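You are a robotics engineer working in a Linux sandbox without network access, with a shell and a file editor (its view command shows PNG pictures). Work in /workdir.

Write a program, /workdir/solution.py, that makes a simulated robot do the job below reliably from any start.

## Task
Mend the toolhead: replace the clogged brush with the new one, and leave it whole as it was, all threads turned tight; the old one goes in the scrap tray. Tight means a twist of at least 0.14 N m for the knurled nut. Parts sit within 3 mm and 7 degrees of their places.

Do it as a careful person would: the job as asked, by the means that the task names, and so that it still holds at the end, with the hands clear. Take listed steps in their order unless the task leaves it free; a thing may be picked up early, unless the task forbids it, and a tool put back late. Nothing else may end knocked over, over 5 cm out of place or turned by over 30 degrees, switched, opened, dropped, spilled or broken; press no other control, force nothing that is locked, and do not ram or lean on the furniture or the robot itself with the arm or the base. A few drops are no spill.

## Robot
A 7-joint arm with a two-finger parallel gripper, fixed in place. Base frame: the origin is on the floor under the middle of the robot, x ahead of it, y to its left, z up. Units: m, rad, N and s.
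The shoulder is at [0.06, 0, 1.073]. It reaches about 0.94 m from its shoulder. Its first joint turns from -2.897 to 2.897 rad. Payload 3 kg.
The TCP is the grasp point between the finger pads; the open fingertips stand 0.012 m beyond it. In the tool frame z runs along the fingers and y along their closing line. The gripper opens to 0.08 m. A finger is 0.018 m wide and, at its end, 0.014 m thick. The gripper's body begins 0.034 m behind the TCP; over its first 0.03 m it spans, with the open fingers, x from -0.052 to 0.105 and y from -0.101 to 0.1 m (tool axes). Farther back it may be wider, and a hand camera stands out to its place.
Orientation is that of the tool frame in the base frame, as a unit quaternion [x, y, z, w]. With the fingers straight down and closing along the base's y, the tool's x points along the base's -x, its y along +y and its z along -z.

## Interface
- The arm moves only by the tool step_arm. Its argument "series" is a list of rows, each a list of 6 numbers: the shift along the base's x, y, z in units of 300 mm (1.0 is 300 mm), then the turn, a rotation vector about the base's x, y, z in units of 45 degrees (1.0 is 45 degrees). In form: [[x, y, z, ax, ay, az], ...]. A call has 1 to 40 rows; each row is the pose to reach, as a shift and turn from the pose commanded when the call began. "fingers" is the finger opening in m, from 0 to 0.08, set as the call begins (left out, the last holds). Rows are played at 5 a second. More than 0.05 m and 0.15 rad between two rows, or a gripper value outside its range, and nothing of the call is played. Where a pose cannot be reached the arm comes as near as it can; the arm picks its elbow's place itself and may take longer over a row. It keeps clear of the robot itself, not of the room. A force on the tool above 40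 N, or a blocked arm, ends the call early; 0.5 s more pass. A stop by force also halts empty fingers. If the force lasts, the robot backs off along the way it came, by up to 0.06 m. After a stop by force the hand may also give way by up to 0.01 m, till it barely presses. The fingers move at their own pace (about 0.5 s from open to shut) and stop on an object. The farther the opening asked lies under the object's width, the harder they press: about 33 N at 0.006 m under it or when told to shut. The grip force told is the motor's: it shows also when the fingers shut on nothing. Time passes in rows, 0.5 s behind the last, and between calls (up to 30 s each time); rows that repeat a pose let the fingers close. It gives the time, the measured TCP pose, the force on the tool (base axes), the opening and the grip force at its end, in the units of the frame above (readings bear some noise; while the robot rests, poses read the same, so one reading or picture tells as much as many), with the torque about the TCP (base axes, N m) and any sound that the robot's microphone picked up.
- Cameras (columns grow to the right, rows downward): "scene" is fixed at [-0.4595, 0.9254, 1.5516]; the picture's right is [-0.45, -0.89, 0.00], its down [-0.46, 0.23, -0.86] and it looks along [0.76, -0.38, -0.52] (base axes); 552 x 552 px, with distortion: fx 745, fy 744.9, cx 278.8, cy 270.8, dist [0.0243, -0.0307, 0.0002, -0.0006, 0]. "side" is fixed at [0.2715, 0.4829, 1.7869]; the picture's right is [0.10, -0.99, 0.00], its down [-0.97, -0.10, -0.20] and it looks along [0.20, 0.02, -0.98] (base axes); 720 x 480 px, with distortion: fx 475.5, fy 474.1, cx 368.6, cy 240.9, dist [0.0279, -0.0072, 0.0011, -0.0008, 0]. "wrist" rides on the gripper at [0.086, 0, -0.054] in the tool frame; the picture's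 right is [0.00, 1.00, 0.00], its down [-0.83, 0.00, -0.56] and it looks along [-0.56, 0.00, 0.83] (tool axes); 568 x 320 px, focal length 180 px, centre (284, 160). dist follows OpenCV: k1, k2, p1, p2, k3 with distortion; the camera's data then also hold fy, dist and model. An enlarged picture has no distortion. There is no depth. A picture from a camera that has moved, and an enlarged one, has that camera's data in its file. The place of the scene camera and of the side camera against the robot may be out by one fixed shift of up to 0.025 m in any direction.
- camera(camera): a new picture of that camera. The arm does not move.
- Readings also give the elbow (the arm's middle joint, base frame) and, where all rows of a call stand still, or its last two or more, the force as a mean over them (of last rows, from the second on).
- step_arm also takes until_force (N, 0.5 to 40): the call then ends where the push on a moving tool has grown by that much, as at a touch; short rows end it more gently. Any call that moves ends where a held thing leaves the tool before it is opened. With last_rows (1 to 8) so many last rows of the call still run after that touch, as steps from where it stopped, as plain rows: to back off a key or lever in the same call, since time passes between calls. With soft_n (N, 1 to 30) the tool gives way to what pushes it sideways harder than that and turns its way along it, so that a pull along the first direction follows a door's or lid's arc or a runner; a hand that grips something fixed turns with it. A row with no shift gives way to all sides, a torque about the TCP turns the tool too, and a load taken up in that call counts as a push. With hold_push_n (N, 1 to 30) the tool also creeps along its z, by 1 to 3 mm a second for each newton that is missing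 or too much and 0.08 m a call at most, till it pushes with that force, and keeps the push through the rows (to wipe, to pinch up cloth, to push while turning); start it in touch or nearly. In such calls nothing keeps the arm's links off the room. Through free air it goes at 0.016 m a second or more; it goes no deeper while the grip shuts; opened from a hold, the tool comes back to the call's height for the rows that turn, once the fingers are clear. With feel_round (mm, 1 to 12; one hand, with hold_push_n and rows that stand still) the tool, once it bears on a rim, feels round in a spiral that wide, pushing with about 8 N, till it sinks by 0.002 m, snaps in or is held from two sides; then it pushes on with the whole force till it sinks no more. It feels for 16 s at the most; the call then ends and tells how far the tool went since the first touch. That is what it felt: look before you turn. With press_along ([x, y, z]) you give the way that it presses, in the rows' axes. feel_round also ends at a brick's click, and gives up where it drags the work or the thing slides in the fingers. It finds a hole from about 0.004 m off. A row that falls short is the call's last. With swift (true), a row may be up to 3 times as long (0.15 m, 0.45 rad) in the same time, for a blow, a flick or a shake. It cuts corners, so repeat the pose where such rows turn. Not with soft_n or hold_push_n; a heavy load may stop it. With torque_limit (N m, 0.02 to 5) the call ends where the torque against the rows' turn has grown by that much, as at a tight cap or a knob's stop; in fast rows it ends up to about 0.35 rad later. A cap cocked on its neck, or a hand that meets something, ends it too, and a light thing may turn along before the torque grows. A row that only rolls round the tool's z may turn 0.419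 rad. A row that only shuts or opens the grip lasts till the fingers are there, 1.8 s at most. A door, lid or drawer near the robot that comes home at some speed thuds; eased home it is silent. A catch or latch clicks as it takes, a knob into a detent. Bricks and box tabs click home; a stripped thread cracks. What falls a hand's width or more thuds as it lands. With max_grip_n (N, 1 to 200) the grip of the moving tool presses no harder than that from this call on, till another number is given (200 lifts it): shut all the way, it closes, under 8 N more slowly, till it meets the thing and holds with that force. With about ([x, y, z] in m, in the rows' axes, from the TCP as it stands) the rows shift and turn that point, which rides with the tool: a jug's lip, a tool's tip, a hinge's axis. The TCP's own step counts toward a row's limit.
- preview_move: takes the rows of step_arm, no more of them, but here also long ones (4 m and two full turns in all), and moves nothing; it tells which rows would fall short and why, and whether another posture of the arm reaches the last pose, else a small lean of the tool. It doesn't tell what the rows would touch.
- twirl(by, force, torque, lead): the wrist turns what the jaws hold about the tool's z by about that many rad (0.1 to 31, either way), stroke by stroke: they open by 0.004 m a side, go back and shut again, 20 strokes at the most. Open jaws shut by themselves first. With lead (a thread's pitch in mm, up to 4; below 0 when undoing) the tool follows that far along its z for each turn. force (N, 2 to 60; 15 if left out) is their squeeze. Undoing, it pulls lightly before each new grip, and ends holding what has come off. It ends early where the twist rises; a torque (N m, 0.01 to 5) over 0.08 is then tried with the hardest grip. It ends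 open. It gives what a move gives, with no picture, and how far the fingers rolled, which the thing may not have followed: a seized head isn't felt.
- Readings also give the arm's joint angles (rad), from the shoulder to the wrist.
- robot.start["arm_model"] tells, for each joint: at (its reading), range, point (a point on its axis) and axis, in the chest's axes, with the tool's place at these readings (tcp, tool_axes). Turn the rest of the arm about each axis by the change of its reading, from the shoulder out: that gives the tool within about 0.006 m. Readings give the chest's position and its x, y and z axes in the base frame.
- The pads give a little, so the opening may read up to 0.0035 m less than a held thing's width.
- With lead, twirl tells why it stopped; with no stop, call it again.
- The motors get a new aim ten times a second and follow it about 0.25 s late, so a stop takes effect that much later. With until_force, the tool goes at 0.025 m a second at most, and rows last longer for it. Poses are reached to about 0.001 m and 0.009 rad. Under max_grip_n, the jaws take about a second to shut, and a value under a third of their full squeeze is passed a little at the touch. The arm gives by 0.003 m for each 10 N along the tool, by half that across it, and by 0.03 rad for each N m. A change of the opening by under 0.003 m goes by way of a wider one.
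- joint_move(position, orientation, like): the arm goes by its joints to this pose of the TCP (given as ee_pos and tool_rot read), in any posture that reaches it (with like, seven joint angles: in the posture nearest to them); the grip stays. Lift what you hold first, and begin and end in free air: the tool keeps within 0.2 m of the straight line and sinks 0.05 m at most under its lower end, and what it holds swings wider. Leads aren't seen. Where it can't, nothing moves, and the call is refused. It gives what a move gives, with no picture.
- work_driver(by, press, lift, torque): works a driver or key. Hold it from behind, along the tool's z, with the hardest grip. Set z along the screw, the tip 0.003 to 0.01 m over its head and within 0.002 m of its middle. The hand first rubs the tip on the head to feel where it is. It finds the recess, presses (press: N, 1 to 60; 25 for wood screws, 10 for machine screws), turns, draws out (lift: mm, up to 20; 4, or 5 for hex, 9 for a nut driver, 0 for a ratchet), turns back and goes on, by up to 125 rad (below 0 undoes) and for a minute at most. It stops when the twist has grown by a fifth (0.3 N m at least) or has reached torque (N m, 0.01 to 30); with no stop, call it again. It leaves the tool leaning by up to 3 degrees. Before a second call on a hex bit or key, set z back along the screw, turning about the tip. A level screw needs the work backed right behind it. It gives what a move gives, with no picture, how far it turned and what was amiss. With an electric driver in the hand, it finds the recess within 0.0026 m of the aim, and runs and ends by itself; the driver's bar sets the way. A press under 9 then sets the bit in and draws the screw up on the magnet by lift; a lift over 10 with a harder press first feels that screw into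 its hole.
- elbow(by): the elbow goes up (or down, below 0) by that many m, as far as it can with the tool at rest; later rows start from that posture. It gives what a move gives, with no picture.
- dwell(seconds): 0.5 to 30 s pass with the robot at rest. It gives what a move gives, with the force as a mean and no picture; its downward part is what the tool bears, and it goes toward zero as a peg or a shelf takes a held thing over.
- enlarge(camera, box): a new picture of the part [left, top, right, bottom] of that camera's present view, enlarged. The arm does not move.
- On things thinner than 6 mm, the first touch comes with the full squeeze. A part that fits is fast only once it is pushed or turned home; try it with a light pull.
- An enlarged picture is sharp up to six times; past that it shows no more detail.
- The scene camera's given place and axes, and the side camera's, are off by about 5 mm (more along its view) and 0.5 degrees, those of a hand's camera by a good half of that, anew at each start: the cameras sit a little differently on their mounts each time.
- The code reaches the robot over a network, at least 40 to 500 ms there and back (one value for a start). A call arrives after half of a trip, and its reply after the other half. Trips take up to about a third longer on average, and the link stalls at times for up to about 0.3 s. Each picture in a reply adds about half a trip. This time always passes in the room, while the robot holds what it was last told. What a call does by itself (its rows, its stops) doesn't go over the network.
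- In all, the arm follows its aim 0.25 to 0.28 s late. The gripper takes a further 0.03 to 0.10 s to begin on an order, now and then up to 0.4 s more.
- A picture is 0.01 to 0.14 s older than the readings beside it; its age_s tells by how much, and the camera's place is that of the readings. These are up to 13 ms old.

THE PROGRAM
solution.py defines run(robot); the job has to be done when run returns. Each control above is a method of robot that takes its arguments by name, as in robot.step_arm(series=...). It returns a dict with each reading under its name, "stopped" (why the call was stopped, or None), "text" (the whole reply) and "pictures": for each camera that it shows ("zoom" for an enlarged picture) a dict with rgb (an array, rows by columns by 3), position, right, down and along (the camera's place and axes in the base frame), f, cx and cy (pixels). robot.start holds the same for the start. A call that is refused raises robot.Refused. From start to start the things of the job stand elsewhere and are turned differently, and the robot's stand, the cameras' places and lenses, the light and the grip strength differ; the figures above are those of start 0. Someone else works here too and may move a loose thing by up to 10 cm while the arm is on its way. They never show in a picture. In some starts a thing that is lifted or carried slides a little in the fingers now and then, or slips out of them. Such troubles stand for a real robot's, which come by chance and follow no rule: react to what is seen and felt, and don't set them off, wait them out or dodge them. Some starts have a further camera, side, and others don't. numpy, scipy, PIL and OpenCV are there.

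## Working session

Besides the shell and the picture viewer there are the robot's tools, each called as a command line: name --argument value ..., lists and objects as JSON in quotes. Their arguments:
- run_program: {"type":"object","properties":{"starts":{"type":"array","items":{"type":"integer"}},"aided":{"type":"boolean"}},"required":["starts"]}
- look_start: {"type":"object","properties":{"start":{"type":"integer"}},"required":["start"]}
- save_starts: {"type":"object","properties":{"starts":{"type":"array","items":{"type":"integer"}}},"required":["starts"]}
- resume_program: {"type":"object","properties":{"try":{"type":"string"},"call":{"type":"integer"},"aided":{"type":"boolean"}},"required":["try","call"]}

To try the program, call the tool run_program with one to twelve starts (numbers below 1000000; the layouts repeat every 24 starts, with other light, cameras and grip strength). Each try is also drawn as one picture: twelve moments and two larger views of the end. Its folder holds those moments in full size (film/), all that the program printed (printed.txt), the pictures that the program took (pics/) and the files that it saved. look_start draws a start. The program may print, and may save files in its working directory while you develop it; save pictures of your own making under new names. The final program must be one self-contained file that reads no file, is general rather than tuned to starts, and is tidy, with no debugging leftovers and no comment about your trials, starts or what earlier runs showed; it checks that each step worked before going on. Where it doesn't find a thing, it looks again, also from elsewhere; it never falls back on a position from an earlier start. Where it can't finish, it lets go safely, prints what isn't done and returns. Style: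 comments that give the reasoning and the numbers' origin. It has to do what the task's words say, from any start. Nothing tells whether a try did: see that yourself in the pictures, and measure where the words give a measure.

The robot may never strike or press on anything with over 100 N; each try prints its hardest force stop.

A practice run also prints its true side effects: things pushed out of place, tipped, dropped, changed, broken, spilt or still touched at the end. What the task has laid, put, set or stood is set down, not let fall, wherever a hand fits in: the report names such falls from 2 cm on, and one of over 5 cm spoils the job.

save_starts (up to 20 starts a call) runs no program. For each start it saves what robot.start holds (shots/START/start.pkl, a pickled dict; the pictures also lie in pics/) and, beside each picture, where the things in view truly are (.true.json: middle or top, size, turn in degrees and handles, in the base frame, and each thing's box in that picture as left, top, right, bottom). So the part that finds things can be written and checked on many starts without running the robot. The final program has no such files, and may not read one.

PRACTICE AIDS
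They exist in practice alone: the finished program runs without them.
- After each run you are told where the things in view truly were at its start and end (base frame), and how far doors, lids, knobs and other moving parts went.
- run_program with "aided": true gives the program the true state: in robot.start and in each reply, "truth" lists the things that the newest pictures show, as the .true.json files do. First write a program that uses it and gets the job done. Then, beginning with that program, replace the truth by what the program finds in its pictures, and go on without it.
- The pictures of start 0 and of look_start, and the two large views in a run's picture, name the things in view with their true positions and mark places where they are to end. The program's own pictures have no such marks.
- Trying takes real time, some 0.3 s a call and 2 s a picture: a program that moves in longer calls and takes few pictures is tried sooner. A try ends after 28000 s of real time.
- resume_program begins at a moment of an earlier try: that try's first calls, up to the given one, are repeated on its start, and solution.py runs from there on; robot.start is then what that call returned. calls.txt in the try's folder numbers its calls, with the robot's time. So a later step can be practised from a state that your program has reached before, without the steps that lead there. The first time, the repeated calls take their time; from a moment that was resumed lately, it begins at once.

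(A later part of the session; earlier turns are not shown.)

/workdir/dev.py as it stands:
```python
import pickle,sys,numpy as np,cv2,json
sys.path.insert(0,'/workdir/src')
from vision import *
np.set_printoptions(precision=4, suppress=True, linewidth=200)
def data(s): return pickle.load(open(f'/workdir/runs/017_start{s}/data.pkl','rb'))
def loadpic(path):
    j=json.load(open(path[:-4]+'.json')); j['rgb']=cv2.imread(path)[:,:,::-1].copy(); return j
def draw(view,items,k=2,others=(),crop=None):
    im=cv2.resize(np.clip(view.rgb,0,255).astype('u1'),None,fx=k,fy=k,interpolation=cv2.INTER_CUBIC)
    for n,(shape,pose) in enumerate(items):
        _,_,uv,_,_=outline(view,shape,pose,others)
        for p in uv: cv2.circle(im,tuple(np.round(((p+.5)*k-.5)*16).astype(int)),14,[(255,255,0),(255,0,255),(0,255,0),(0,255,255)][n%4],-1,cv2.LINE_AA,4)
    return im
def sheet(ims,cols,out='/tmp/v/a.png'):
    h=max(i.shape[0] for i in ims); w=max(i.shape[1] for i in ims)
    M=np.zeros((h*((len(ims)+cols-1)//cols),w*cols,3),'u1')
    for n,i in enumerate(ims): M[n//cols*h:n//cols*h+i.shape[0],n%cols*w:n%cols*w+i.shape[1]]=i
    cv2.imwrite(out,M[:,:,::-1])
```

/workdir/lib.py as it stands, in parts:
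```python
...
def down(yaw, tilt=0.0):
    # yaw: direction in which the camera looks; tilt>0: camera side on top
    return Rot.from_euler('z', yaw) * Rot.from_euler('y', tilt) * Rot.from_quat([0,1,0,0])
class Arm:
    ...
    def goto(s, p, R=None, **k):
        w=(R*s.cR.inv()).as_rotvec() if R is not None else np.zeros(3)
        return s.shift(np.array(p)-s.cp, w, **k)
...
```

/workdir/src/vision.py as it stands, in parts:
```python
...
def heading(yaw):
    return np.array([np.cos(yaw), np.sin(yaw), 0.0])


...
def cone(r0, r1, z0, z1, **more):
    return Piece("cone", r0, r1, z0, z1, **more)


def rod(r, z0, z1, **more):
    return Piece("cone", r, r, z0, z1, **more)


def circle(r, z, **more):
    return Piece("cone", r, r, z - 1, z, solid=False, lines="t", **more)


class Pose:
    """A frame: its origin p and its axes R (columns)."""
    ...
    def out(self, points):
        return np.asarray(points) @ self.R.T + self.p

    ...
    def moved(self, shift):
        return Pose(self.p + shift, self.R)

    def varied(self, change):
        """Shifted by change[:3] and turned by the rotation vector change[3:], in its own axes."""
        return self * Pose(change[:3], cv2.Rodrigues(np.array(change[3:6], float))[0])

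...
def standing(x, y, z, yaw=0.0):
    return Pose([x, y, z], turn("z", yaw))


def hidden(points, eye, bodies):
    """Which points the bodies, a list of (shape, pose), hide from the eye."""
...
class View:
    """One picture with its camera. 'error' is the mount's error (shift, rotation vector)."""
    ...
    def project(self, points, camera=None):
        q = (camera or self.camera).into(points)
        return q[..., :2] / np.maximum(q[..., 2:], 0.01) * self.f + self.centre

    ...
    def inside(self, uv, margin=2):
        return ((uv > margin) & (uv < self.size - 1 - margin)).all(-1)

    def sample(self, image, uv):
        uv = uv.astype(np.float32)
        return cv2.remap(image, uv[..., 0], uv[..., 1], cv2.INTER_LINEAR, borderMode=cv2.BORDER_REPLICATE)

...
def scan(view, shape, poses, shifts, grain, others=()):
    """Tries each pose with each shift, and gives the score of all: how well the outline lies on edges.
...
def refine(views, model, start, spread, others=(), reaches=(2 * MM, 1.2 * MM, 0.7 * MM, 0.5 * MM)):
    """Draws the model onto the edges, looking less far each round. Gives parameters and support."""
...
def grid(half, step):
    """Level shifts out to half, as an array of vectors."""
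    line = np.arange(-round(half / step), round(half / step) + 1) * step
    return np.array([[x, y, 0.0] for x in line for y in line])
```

View /tmp/v/a.png

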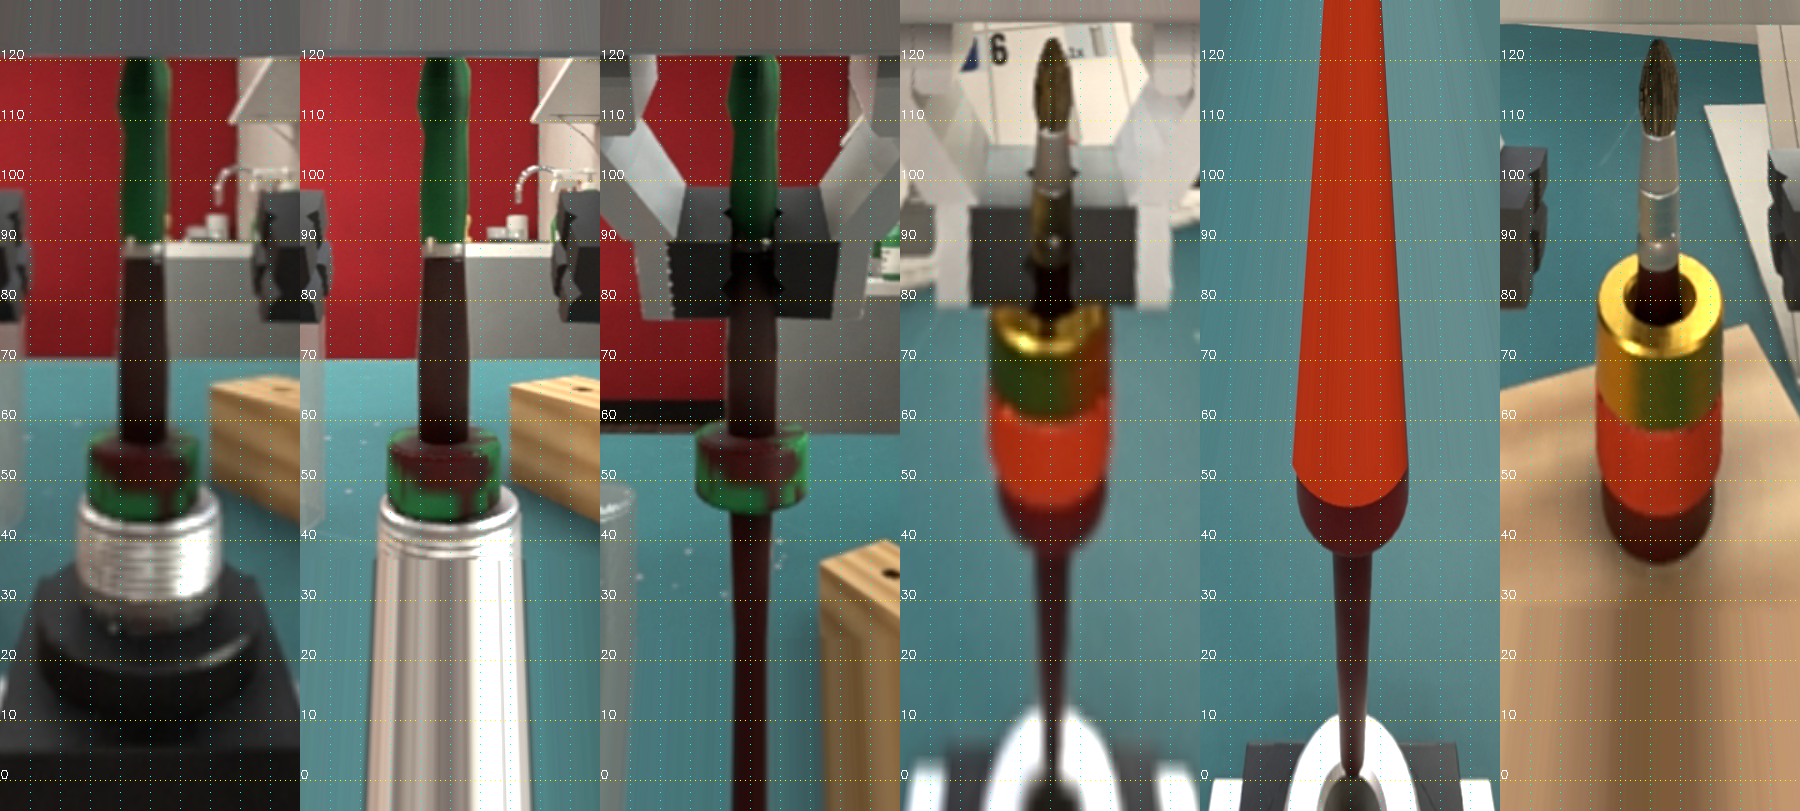

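View /tmp/v/b.png

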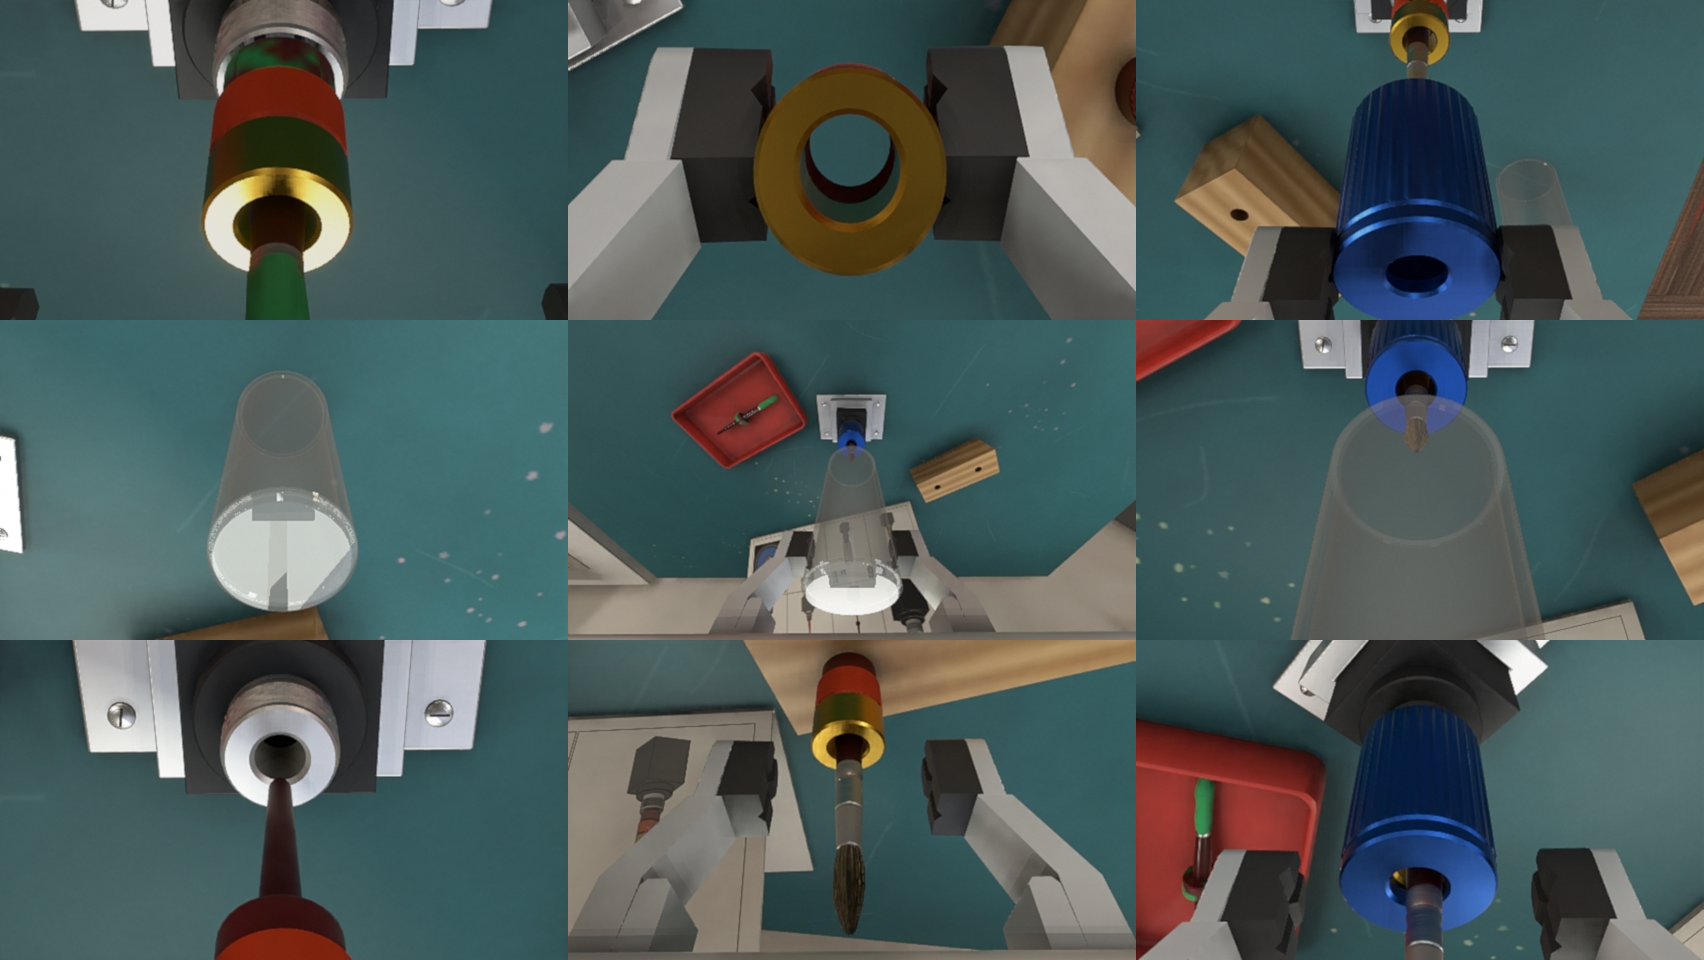

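```bash
cd /workdir; cat > src/shapes.py <<'E'
# Sizes of the job's things in mm, each with z = 0 at its foot. They were measured on the parts.
CAP = [rod(22, 0, 109, solid=False), circle(19.6, 0)]
NUT = [cone(15, 16, 0, 1, lines="b"), rod(16, 1, 43.2, lines="s"), cone(16, 15.2, 43.2, 44, lines="b"),
       circle(5.8, 43.2)]
RING = [rod(10.5, 0, 12), circle(5.2, 11.3)]
RINGS = [rod(10.5, 0, 12), rod(10.5, 12, 23.4, lines="ts"), circle(5.2, 23.3)]
BRUSH = [cone(1.7, 3.3, 0, 48, lines="bs"), rod(9.4, 48, 58), rod(4.1, 58, 73, lines="s"),
         cone(4.1, 3.5, 73, 88, lines="s"), cone(3.5, 2.8, 88, 110, lines="s"),
         rod(3.0, 110, 117, lines="s"), cone(3.0, 1.0, 117, 123.5, lines="ts")]
E
cat > /tmp/pr.py <<'E'
import sys,time; sys.path.insert(0,'/workdir')
from dev import *
exec(open('/workdir/src/shapes.py').read())
E=np.array([-0.1,1.6,1.8,0.4,0.4,7.4])*1e-3
def V(n,w): return View(loadpic(f'runs/{n[:3]}_start2/pics/{n[4:]}.png'),w,E)
ims=[]
def go(n,w,shape,dz,p=None,half=.005,others=()):
    v=V(n,w); P=Pose(v.tool.p-[0,0,dz]) if p is None else Pose(p)
    sh=grid(half,.001); sc=scan(v,shape,[P],sh,.001,others); P1=P.moved(sh[sc[0].argmax()])
    m=lambda x:(shape,P1.varied([*x,0]),None)
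    x,sup=refine([v],m,np.zeros(5),[.003,.003,.003,.05,.05],others)
    Q=m(x)[1]; print(n,'scan',sc.max().round(2),'d',((Q.p-P.p)*1e3).round(1),'lean',(x[3:]*1e3).round(),'sup',round(sup,2),Q.p)
    ims.append(draw(v,[(shape,Q)],k=1.5,others=others))
go('013/235_zoom',.032,NUT,.0495)
go('010/134_zoom',.021,RINGS,.012)
go('014/273_zoom',.08,CAP,0,[.258,.58,.74],.02)
go('014/289_zoom',.044,CAP,.091)
go('012/204_zoom',.007,BRUSH+[rod(10.5,58,82)],.096)
go('008/084_zoom',.08,RINGS,0,[.4388,.5089,.828],others=[(BRUSH,standing(.4388,.5089,.77))])
go('013/256_zoom',.04,NUT,0,[.4388,.5089,.812],others=[(BRUSH,standing(.4388,.5089,.77))])
go('012/193_zoom',.04,BRUSH[1:]+[rod(10.5,58,70),rod(10.5,70,81.4,lines='ts')],0,[.406,.696,.744])
sheet(ims,2)
E
python /tmp/pr.py
```

```text
013/235_zoom scan 1.27 d [-0.4  0.8  0.9] lean [ 4. 18.] sup 0.71 [0.4388 0.5096 0.9012]
010/134_zoom scan 1.54 d [ 1.5  1.4 -0.8] lean [ 146. -141.] sup 0.76 [0.4175 0.6093 0.8739]
014/273_zoom scan 0.59 d [ 1.6 -0.1 -2.8] lean [ 4. -0.] sup 0.65 [0.2596 0.5799 0.7372]
014/289_zoom scan 0.94 d [0.7 0.6 0.2] lean [1. 2.] sup 0.63 [0.4394 0.509  0.9094]
012/204_zoom scan 1.3 d [4.1 2.3 1.5] lean [ 42. -68.] sup 0.78 [0.4428 0.5108 0.8253]
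008/084_zoom scan 1.81 d [-0.3 -0.9 -1. ] lean [ 12. -10.] sup 0.88 [0.4385 0.508  0.827 ]
013/256_zoom scan 1.33 d [ 0.  -1.1  0.4] lean [ -8. -11.] sup 0.82 [0.4388 0.5078 0.8124]
012/193_zoom scan 0.91 d [ 0.8 -2.2 -0.9] lean [-26.   8.] sup 0.66 [0.4068 0.6938 0.7431]
```

View /tmp/v/a.png

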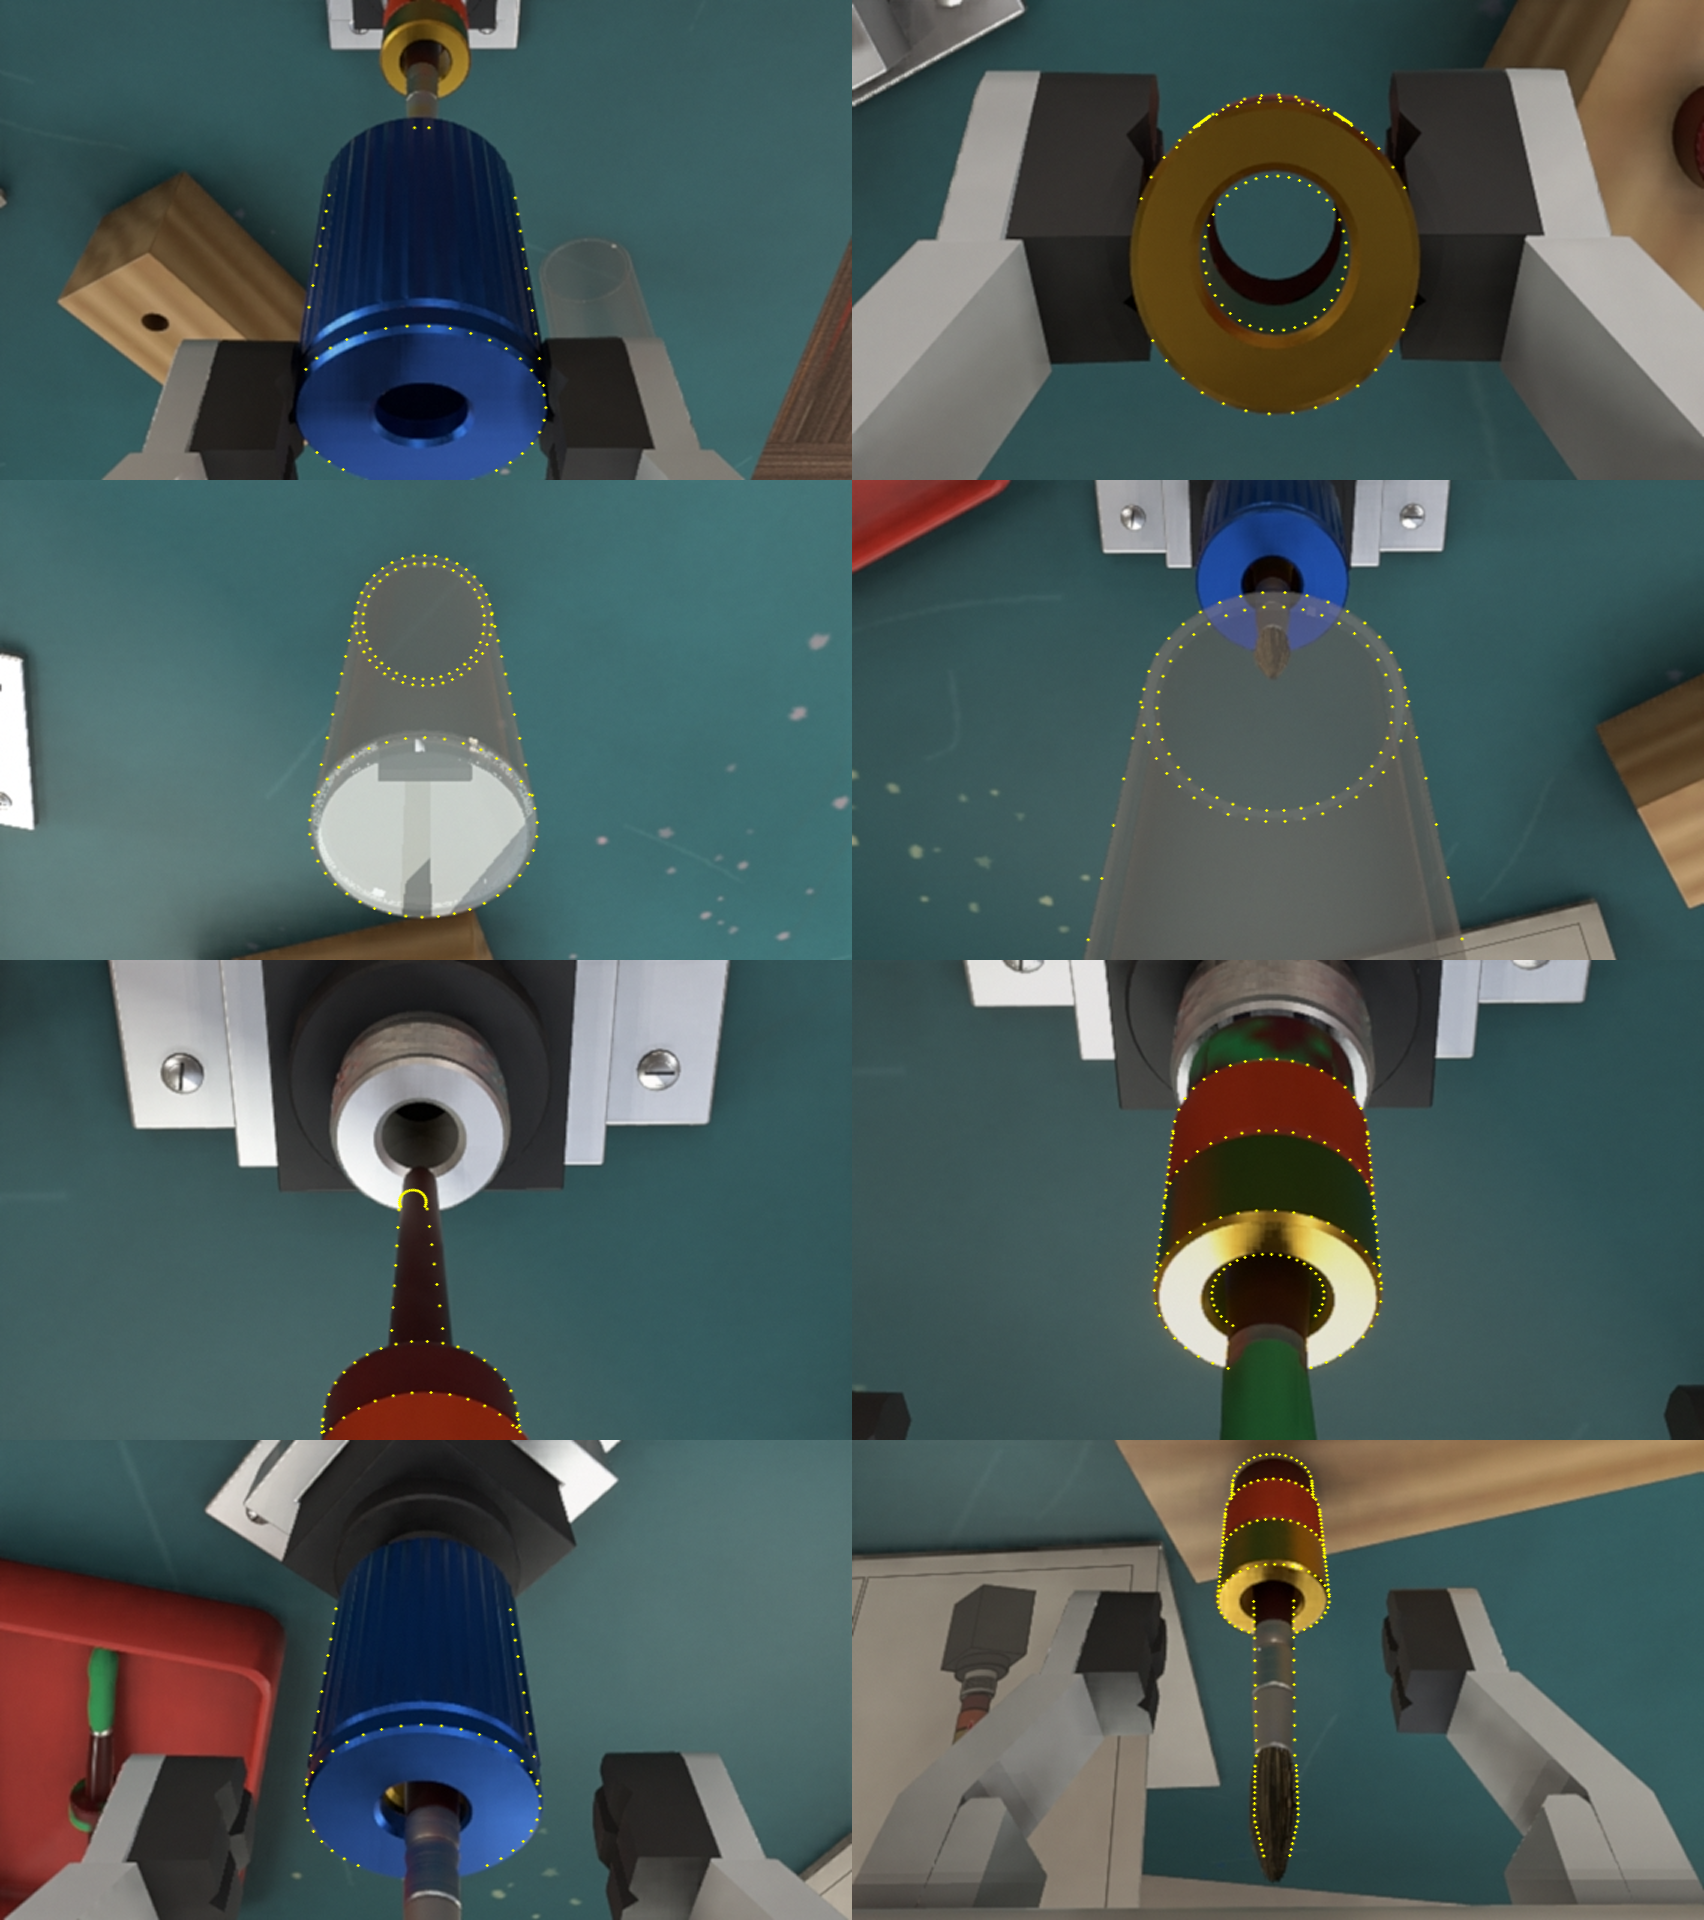

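```bash
cd /workdir; cat > /tmp/col.py <<'E'
import sys,time; sys.path.insert(0,'/workdir')
from dev import *
def tints(rgb):
    r,g,b=np.moveaxis(rgb+4,-1,0)
    return (g-r)/(g+r),(g-b)/(g+b)
for s in range(12):
    D=data(s); V=[View(p,0.08,np.zeros(6)) for p in D['survey']]
    px=np.concatenate([v.rgb.reshape(-1,3) for v in V]); a,b=tints(px); tb=np.median(px[a>.1],0)
    T=D['truth']; out=[]
    def col(P):
        c=[]
        for v in V:
            P=np.atleast_2d(P); ok=v.inside(v.project(P))&~hidden(P,v.camera.p,[v.hand])
            c+=list(v.sample(v.rgb,v.project(P)[None])[0][ok])
        return np.median(c,0)
    tr=np.array(T['scrap tray']['centre']); nb=np.array(T['new brush']['centre']); y=np.radians(T['new brush']['yaw']); h=np.array(T['storage cap']['centre'])
    cs=[tb,col(tr+grid(.02,.005)),col([*(nb-.035*heading(y))[:2],.792]+grid(.012,.004)),col([[*(h+k*.045*heading(-np.pi/4))[:2],.743] for k in (-1,1,-.9,.9)])]
    print(s,tb,' '.join('(%.2f %.2f)'%tints(c) for c in cs),' | ',' '.join('(%.2f %.2f)'%tints(c*np.array([.6,1,1.05])/(tb/tb[1])) for c in cs[1:]))
E
python /tmp/col.py
cat > e1.py <<'E'
def run(robot):
    a=Arm(robot)
    a.goto([0.42,0.42,1.05],down(np.radians(45+50)))
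    p0,R0=a.p,a.R; out=[]
    first=True
    for P in ([.44,.44,.86],[.544,.615,.86],[.434,.784,.84],[.434,.784,.99],[.76,.42,.77],[.3,.45,.79]):
        P=np.array(P); az=np.arctan2(P[1],P[0]-.06)
        for tilt in (0,25,50,-45):
            s=''
            for rel in range(-120,241,20):
                y=az+np.radians(rel); y0=np.radians(95); rows=[]
                mid=np.array([.42,.42,1.0])
                R=down(y,np.radians(tilt)); z=R.apply([0,0,1.]); W=P-.207*z-[.06,0,1.073]; rad=W-z*(W@z); D=np.linalg.norm(W-.088*rad/np.linalg.norm(rad))
                if D>.75: s+='   . '; continue
                for k in (1,2,3,4):
                    Rk=down(y0+(y-y0)*k/4,np.radians(tilt)*k/4); rows.append(np.r_[(mid-p0)/.3,(Rk*R0.inv()).as_rotvec()/(np.pi/4)])
                rows.append(np.r_[(P-p0)/.3,rows[-1][3:]])
                r=robot.preview_move(series=[[float(x) for x in q] for q in rows])
                t=r['text']
                if first or (rel==-120 and tilt==0 and P[0]==.44): print({k:v for k,v in r.items()}); first=False
                out.append((P,tilt,rel,D,t))
                s+=' %3d%s'%(D*1000,'x' if 'short' in t and 'no row' not in t.lower() else ' ')
            print(P,tilt,s)
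    import pickle; pickle.dump(out,open('pv.pkl','wb'))
E
cat lib.py e1.py > solution.py
```

```text
0 [50. 81. 82.] (0.22 -0.01) (-0.49 0.06) (-0.12 0.20) (0.01 -0.03)  |  (-0.48 0.04) (-0.10 0.18) (0.02 -0.04)Traceback (most recent call last):
  File "/tmp/col.py", line 16, in <module>
    tr=np.array(T['scrap tray']['centre']); nb=np.array(T['new brush']['centre']); y=np.radians(T['new brush']['yaw']); h=np.array(T['storage cap']['centre'])
                ~~~~~~~~~~~~~~~^^^^^^^^^^
KeyError: 'centre'
```

run_program --starts '[2]' --aided true

```text
start 2: the program ran to its end; ended at 83 s after 303 calls; force stops 0; side effects: none; picture: runs/018_start2/film.png
truly, at the start (base frame, m): new brush middle [0.406, 0.696, 0.806], turned -13.0 degrees; knurled nut middle [0.438, 0.509, 0.834], turned -45.0 degrees; storage cap middle [0.438, 0.509, 0.849], turned -45.0 degrees; clogged brush middle [0.438, 0.509, 0.832], turned -45.0 degrees; scrap tray top [0.559, 0.382, 0.744], turned -18.0 degrees
truly, at the end (base frame, m): new brush middle [0.406, 0.696, 0.806], turned -13.0 degrees; knurled nut middle [0.438, 0.509, 0.834], turned -45.0 degrees; storage cap middle [0.438, 0.509, 0.849], turned -45.0 degrees; clogged brush middle [0.438, 0.509, 0.832], turned -45.0 degrees; scrap tray top [0.559, 0.382, 0.744], turned -18.0 degrees; toolhead body middle [0.438, 0.509, 0.783], turned -45.0 degrees; scrap tray middle [0.559, 0.382, 0.755], turned -18.0 degrees; brush block middle [0.372, 0.704, 0.766], turned -13.0 degrees
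  394  394  394  408  443 
[0.44 0.44 0.86] -45  590  541  490  444  411  396  394  396  411  444  490  541  590  630  656  665  656  630  590 
[0.544 0.615 0.86 ] 0  694  694  694  694  694  694  694  694  694  694  694  694  694  694  694  694  694  694  694 
[0.544 0.615 0.86 ] 25  657  684  715  744x   .    .    .    .    .  744x 715  684  657  635  622  618  622  635  657 
[0.544 0.615 0.86 ] 50  638  687  743x   .    .    .    .    .    .    .  743x 687  638  604  588  586  588  604  638 
[0.544 0.615 0.86 ] -45    .  737x 685  640  608  592  588  592  608  640  685  737x   .    .    .    .    .    .    . 
[0.434 0.784 0.84 ] 0    .    .    .    .    .    .    .    .    .    .    .    .    .    .    .    .    .    .    . 
[0.434 0.784 0.84 ] 25  744x   .    .    .    .    .    .    .    .    .    .    .  744x 723  710  706  710  723x 744x
[0.434 0.784 0.84 ] 50  725x   .    .    .    .    .    .    .    .    .    .    .  725x 691  676  674  676  691  725x
[0.434 0.784 0.84 ] -45    .    .    .  727x 695  680  676  680  695  727x   .    .    .    .    .    .    .    .    . 
[0.434 0.784 0.99 ] 0    .    .    .    .    .    .    .    .    .    .    .    .    .    .    .    .    .    .    . 
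[0.434 0.784 0.99 ] 25  747x   .    .    .    .    .    .    .    .    .    .    .  747x 724  709  704  709  724x 747x
[0.434 0.784 0.99 ] 50  717    .    .    .    .    .    .    .    .    .    .    .  717  679  659  653  659  679  717 
[0.434 0.784 0.99 ] -45    .    .    .  721  686  666  660  666  686  721    .    .    .    .    .    .    .    .    . 
[0.76 0.42 0.77] 0  734x 734x 734x 734x 734x 734x 734x 734x 734x 734x 734x 734x 734x 734x 734x 734x 734x 734x 734x
[0.76 0.42 0.77] 25  701x 727x   .    .    .    .    .    .    .    .    .  727x 701  682  670  666  670  682  701x
[0.76 0.42 0.77] 50  688x 734x   .    .    .    .    .    .    .    .    .  734x 688  657  646  646  646  657x 688x
[0.76 0.42 0.77] -45    .    .  731x 689  660  647  645  647  660  689  731x   .    .    .    .    .    .    .    . 
[0.3  0.45 0.79] 0  428  428  428  428  428  428  428  428  428  428  428  428  428  428  428  428  428  428  428 
[0.3  0.45 0.79] 25  399  424  452  479  501  515  520  515  501  479  452  424  399  381  370  367  370  381  399 
[0.3  0.45 0.79] 50  395  441  492  541  582  608  617  608  582  541  492  441  395  365  358  366  358x 365  395 
[0.3  0.45 0.79] -45  529  483  436  394  366  358  361  358  366  394  436  483  529  566  590  598  590  566  529
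```

```bash
cd /workdir; head -c 1500 runs/018_start2/printed.txt; echo; python - <<'E'
import pickle,collections,re
o=pickle.load(open('runs/018_start2/pv.pkl','rb'))
for P,t,rel,D,txt in o:
    if D<.72 and 'short' in txt and 'no row' not in txt.lower(): print(P,t,rel,round(D,3),txt[:260].replace('\n',' '))
E
sed -i "s/T\['scrap tray'\]\['centre'\]/T['scrap tray'].get('centre',T['scrap tray'].get('top'))/" /tmp/col.py; python /tmp/col.py
```

```text
{'stopped': None, 'text': 'every row is in reach', 'every row is in reach': '', 'truth': [{'name': 'new brush', 'centre': [0.406, 0.696, 0.806], 'size': [0.019, 0.019, 0.124], 'yaw': -13.0, 'tilt': 0, 'foot_top_z': [0.744, 0.868]}, {'name': 'knurled nut', 'centre': [0.438, 0.509, 0.834], 'size': [0.032, 0.032, 0.044], 'yaw': -45.0, 'tilt': 0, 'foot_top_z': [0.812, 0.856]}, {'name': 'storage cap', 'centre': [0.438, 0.509, 0.849], 'size': [0.044, 0.044, 0.109], 'yaw': -45.0, 'tilt': 0, 'foot_top_z': [0.794, 0.903]}, {'name': 'clogged brush', 'centre': [0.438, 0.509, 0.832], 'size': [0.019, 0.019, 0.124], 'yaw': -45.0, 'tilt': 0, 'foot_top_z': [0.77, 0.894]}, {'name': 'scrap tray', 'top': [0.559, 0.382, 0.744], 'size': [0.17, 0.1], 'yaw': -18.0}, {'name': 'toolhead body', 'centre': [0.438, 0.509, 0.783], 'size': [0.044, 0.044, 0.07], 'yaw': -45.0, 'tilt': 0, 'foot_top_z': [0.748, 0.818]}, {'name': 'scrap tray', 'centre': [0.559, 0.382, 0.755], 'size': [0.18, 0.11, 0.03], 'yaw': -18.0, 'tilt': 0, 'foot_top_z': [0.74, 0.77]}, {'name': 'brush block', 'centre': [0.372, 0.704, 0.766], 'size': [0.13, 0.05, 0.052], 'yaw': -13.0, 'tilt': 0, 'foot_top_z': [0.74, 0.792]}], 'pictures': {}}
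[0.44 0.44 0.86] 0  493  493  493  493  493  493  493  493  493  493  493  493  493  493  493  493  493  493  493 
[0.44 0.44 0.86] 25  457  485  515  544  568  583  589  583  568  544  515  485  457  436  423  418  423  436  457 
[0.44 0.44 0.86] 50  443  492  548  601  644  673  683  673  644  601  548
[0.76 0.42 0.77] 25 -120 0.702 would fall short: row 5 (row 5: joint 2, 7 at its end (1 is at the shoulder); short by 0.124 m and 0.0 rad; another posture of the arm reaches the last pose)
[0.76 0.42 0.77] 25 240 0.702 would fall short: row 5 (row 5: joint 2, 7 at its end (1 is at the shoulder); short by 0.122 m and 0.0 rad; another posture of the arm reaches the last pose)
[0.76 0.42 0.77] 50 -120 0.689 would fall short: row 5 (row 5: joint 5, 6 at its end (1 is at the shoulder); short by 0.264 m and 0.0 rad; another posture of the arm reaches the last pose)
[0.76 0.42 0.77] 50 220 0.658 would fall short: row 5 (row 5: joint 2, 7 at its end (1 is at the shoulder); short by 0.025 m and 0.017 rad; another posture of the arm reaches the last pose)
[0.76 0.42 0.77] 50 240 0.689 would fall short: row 5 (row 5: joint 2, 7 at its end (1 is at the shoulder); short by 0.214 m and 0.017 rad; another posture of the arm reaches the last pose)
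[0.3  0.45 0.79] 50 200 0.359 would fall short: row 5 (row 5: joint 6, 7 at its end (1 is at the shoulder); short by 0.098 m and 0.0 rad; another posture of the arm reaches the last pose)
0 [50. 81. 82.] (0.22 -0.01) (-0.49 0.06) (-0.12 0.20) (0.01 -0.03)  |  (-0.48 0.04) (-0.10 0.18) (0.02 -0.04)
1 [41. 70. 73.] (0.24 -0.02) (-0.49 0.06) (-0.07 0.17) (0.01 -0.03)  |  (-0.50 0.06) (-0.08 0.16) (0.00 -0.04)
2 [56. 91. 94.] (0.23 -0.02) (-0.46 0.05) (-0.10 0.15) (0.00 -0.02)  |  (-0.45 0.05) (-0.09 0.14) (0.02 -0.02)
3 [43. 69. 71.] (0.22 -0.01) (-0.49 0.05) (-0.14 0.15) (-0.02 -0.02)  |  (-0.48 0.04) (-0.12 0.14) (-0.01 -0.03)
4 [49. 83. 89.] (0.24 -0.03) (-0.47 0.04) (-0.08 0.10) (0.00 -0.00)  |  (-0.48 0.05) (-0.09 0.11) (-0.00 0.01)
5 [ 61. 108. 114.] (0.27 -0.03) (-0.49 0.04) (-0.03 0.10) (0.02 -0.05)  |  (-0.51 0.04) (-0.06 0.10) (-0.01 -0.05)
6 [46. 77. 80.] (0.24 -0.02) (-0.47 0.06) (-0.10 0.17) (0.03 -0.04)  |  (-0.48 0.05) (-0.10 0.17) (0.02 -0.04)
7 [48. 80. 85.] (0.24 -0.03) (-0.50 0.05) (-0.11 0.13) (0.01 -0.04)  |  (-0.50 0.05) (-0.11 0.14) (0.01 -0.04)
8 [57. 90. 92.] (0.21 -0.01) (-0.48 0.04) (-0.09 0.16) (0.00 -0.03)  |  (-0.46 0.03) (-0.06 0.15) (0.03 -0.05)
9 [ 65. 108. 123.] (0.24 -0.06) (-0.42 -0.00) (-0.10 0.11) (0.01 -0.05)  |  (-0.42 0.04) (-0.10 0.15) (0.01 -0.01)
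10 [63. 93. 92.] (0.18 0.01) (-0.50 0.08) (-0.14 0.18) (-0.03 0.01)  |  (-0.46 0.05) (-0.08 0.15) (0.03 -0.02)
11 [55. 87. 88.] (0.21 -0.01) (-0.51 0.09) (-0.12 0.16) (-0.01 -0.03)  |  (-0.49 0.07) (-0.10 0.15) (0.01 -0.05)
```

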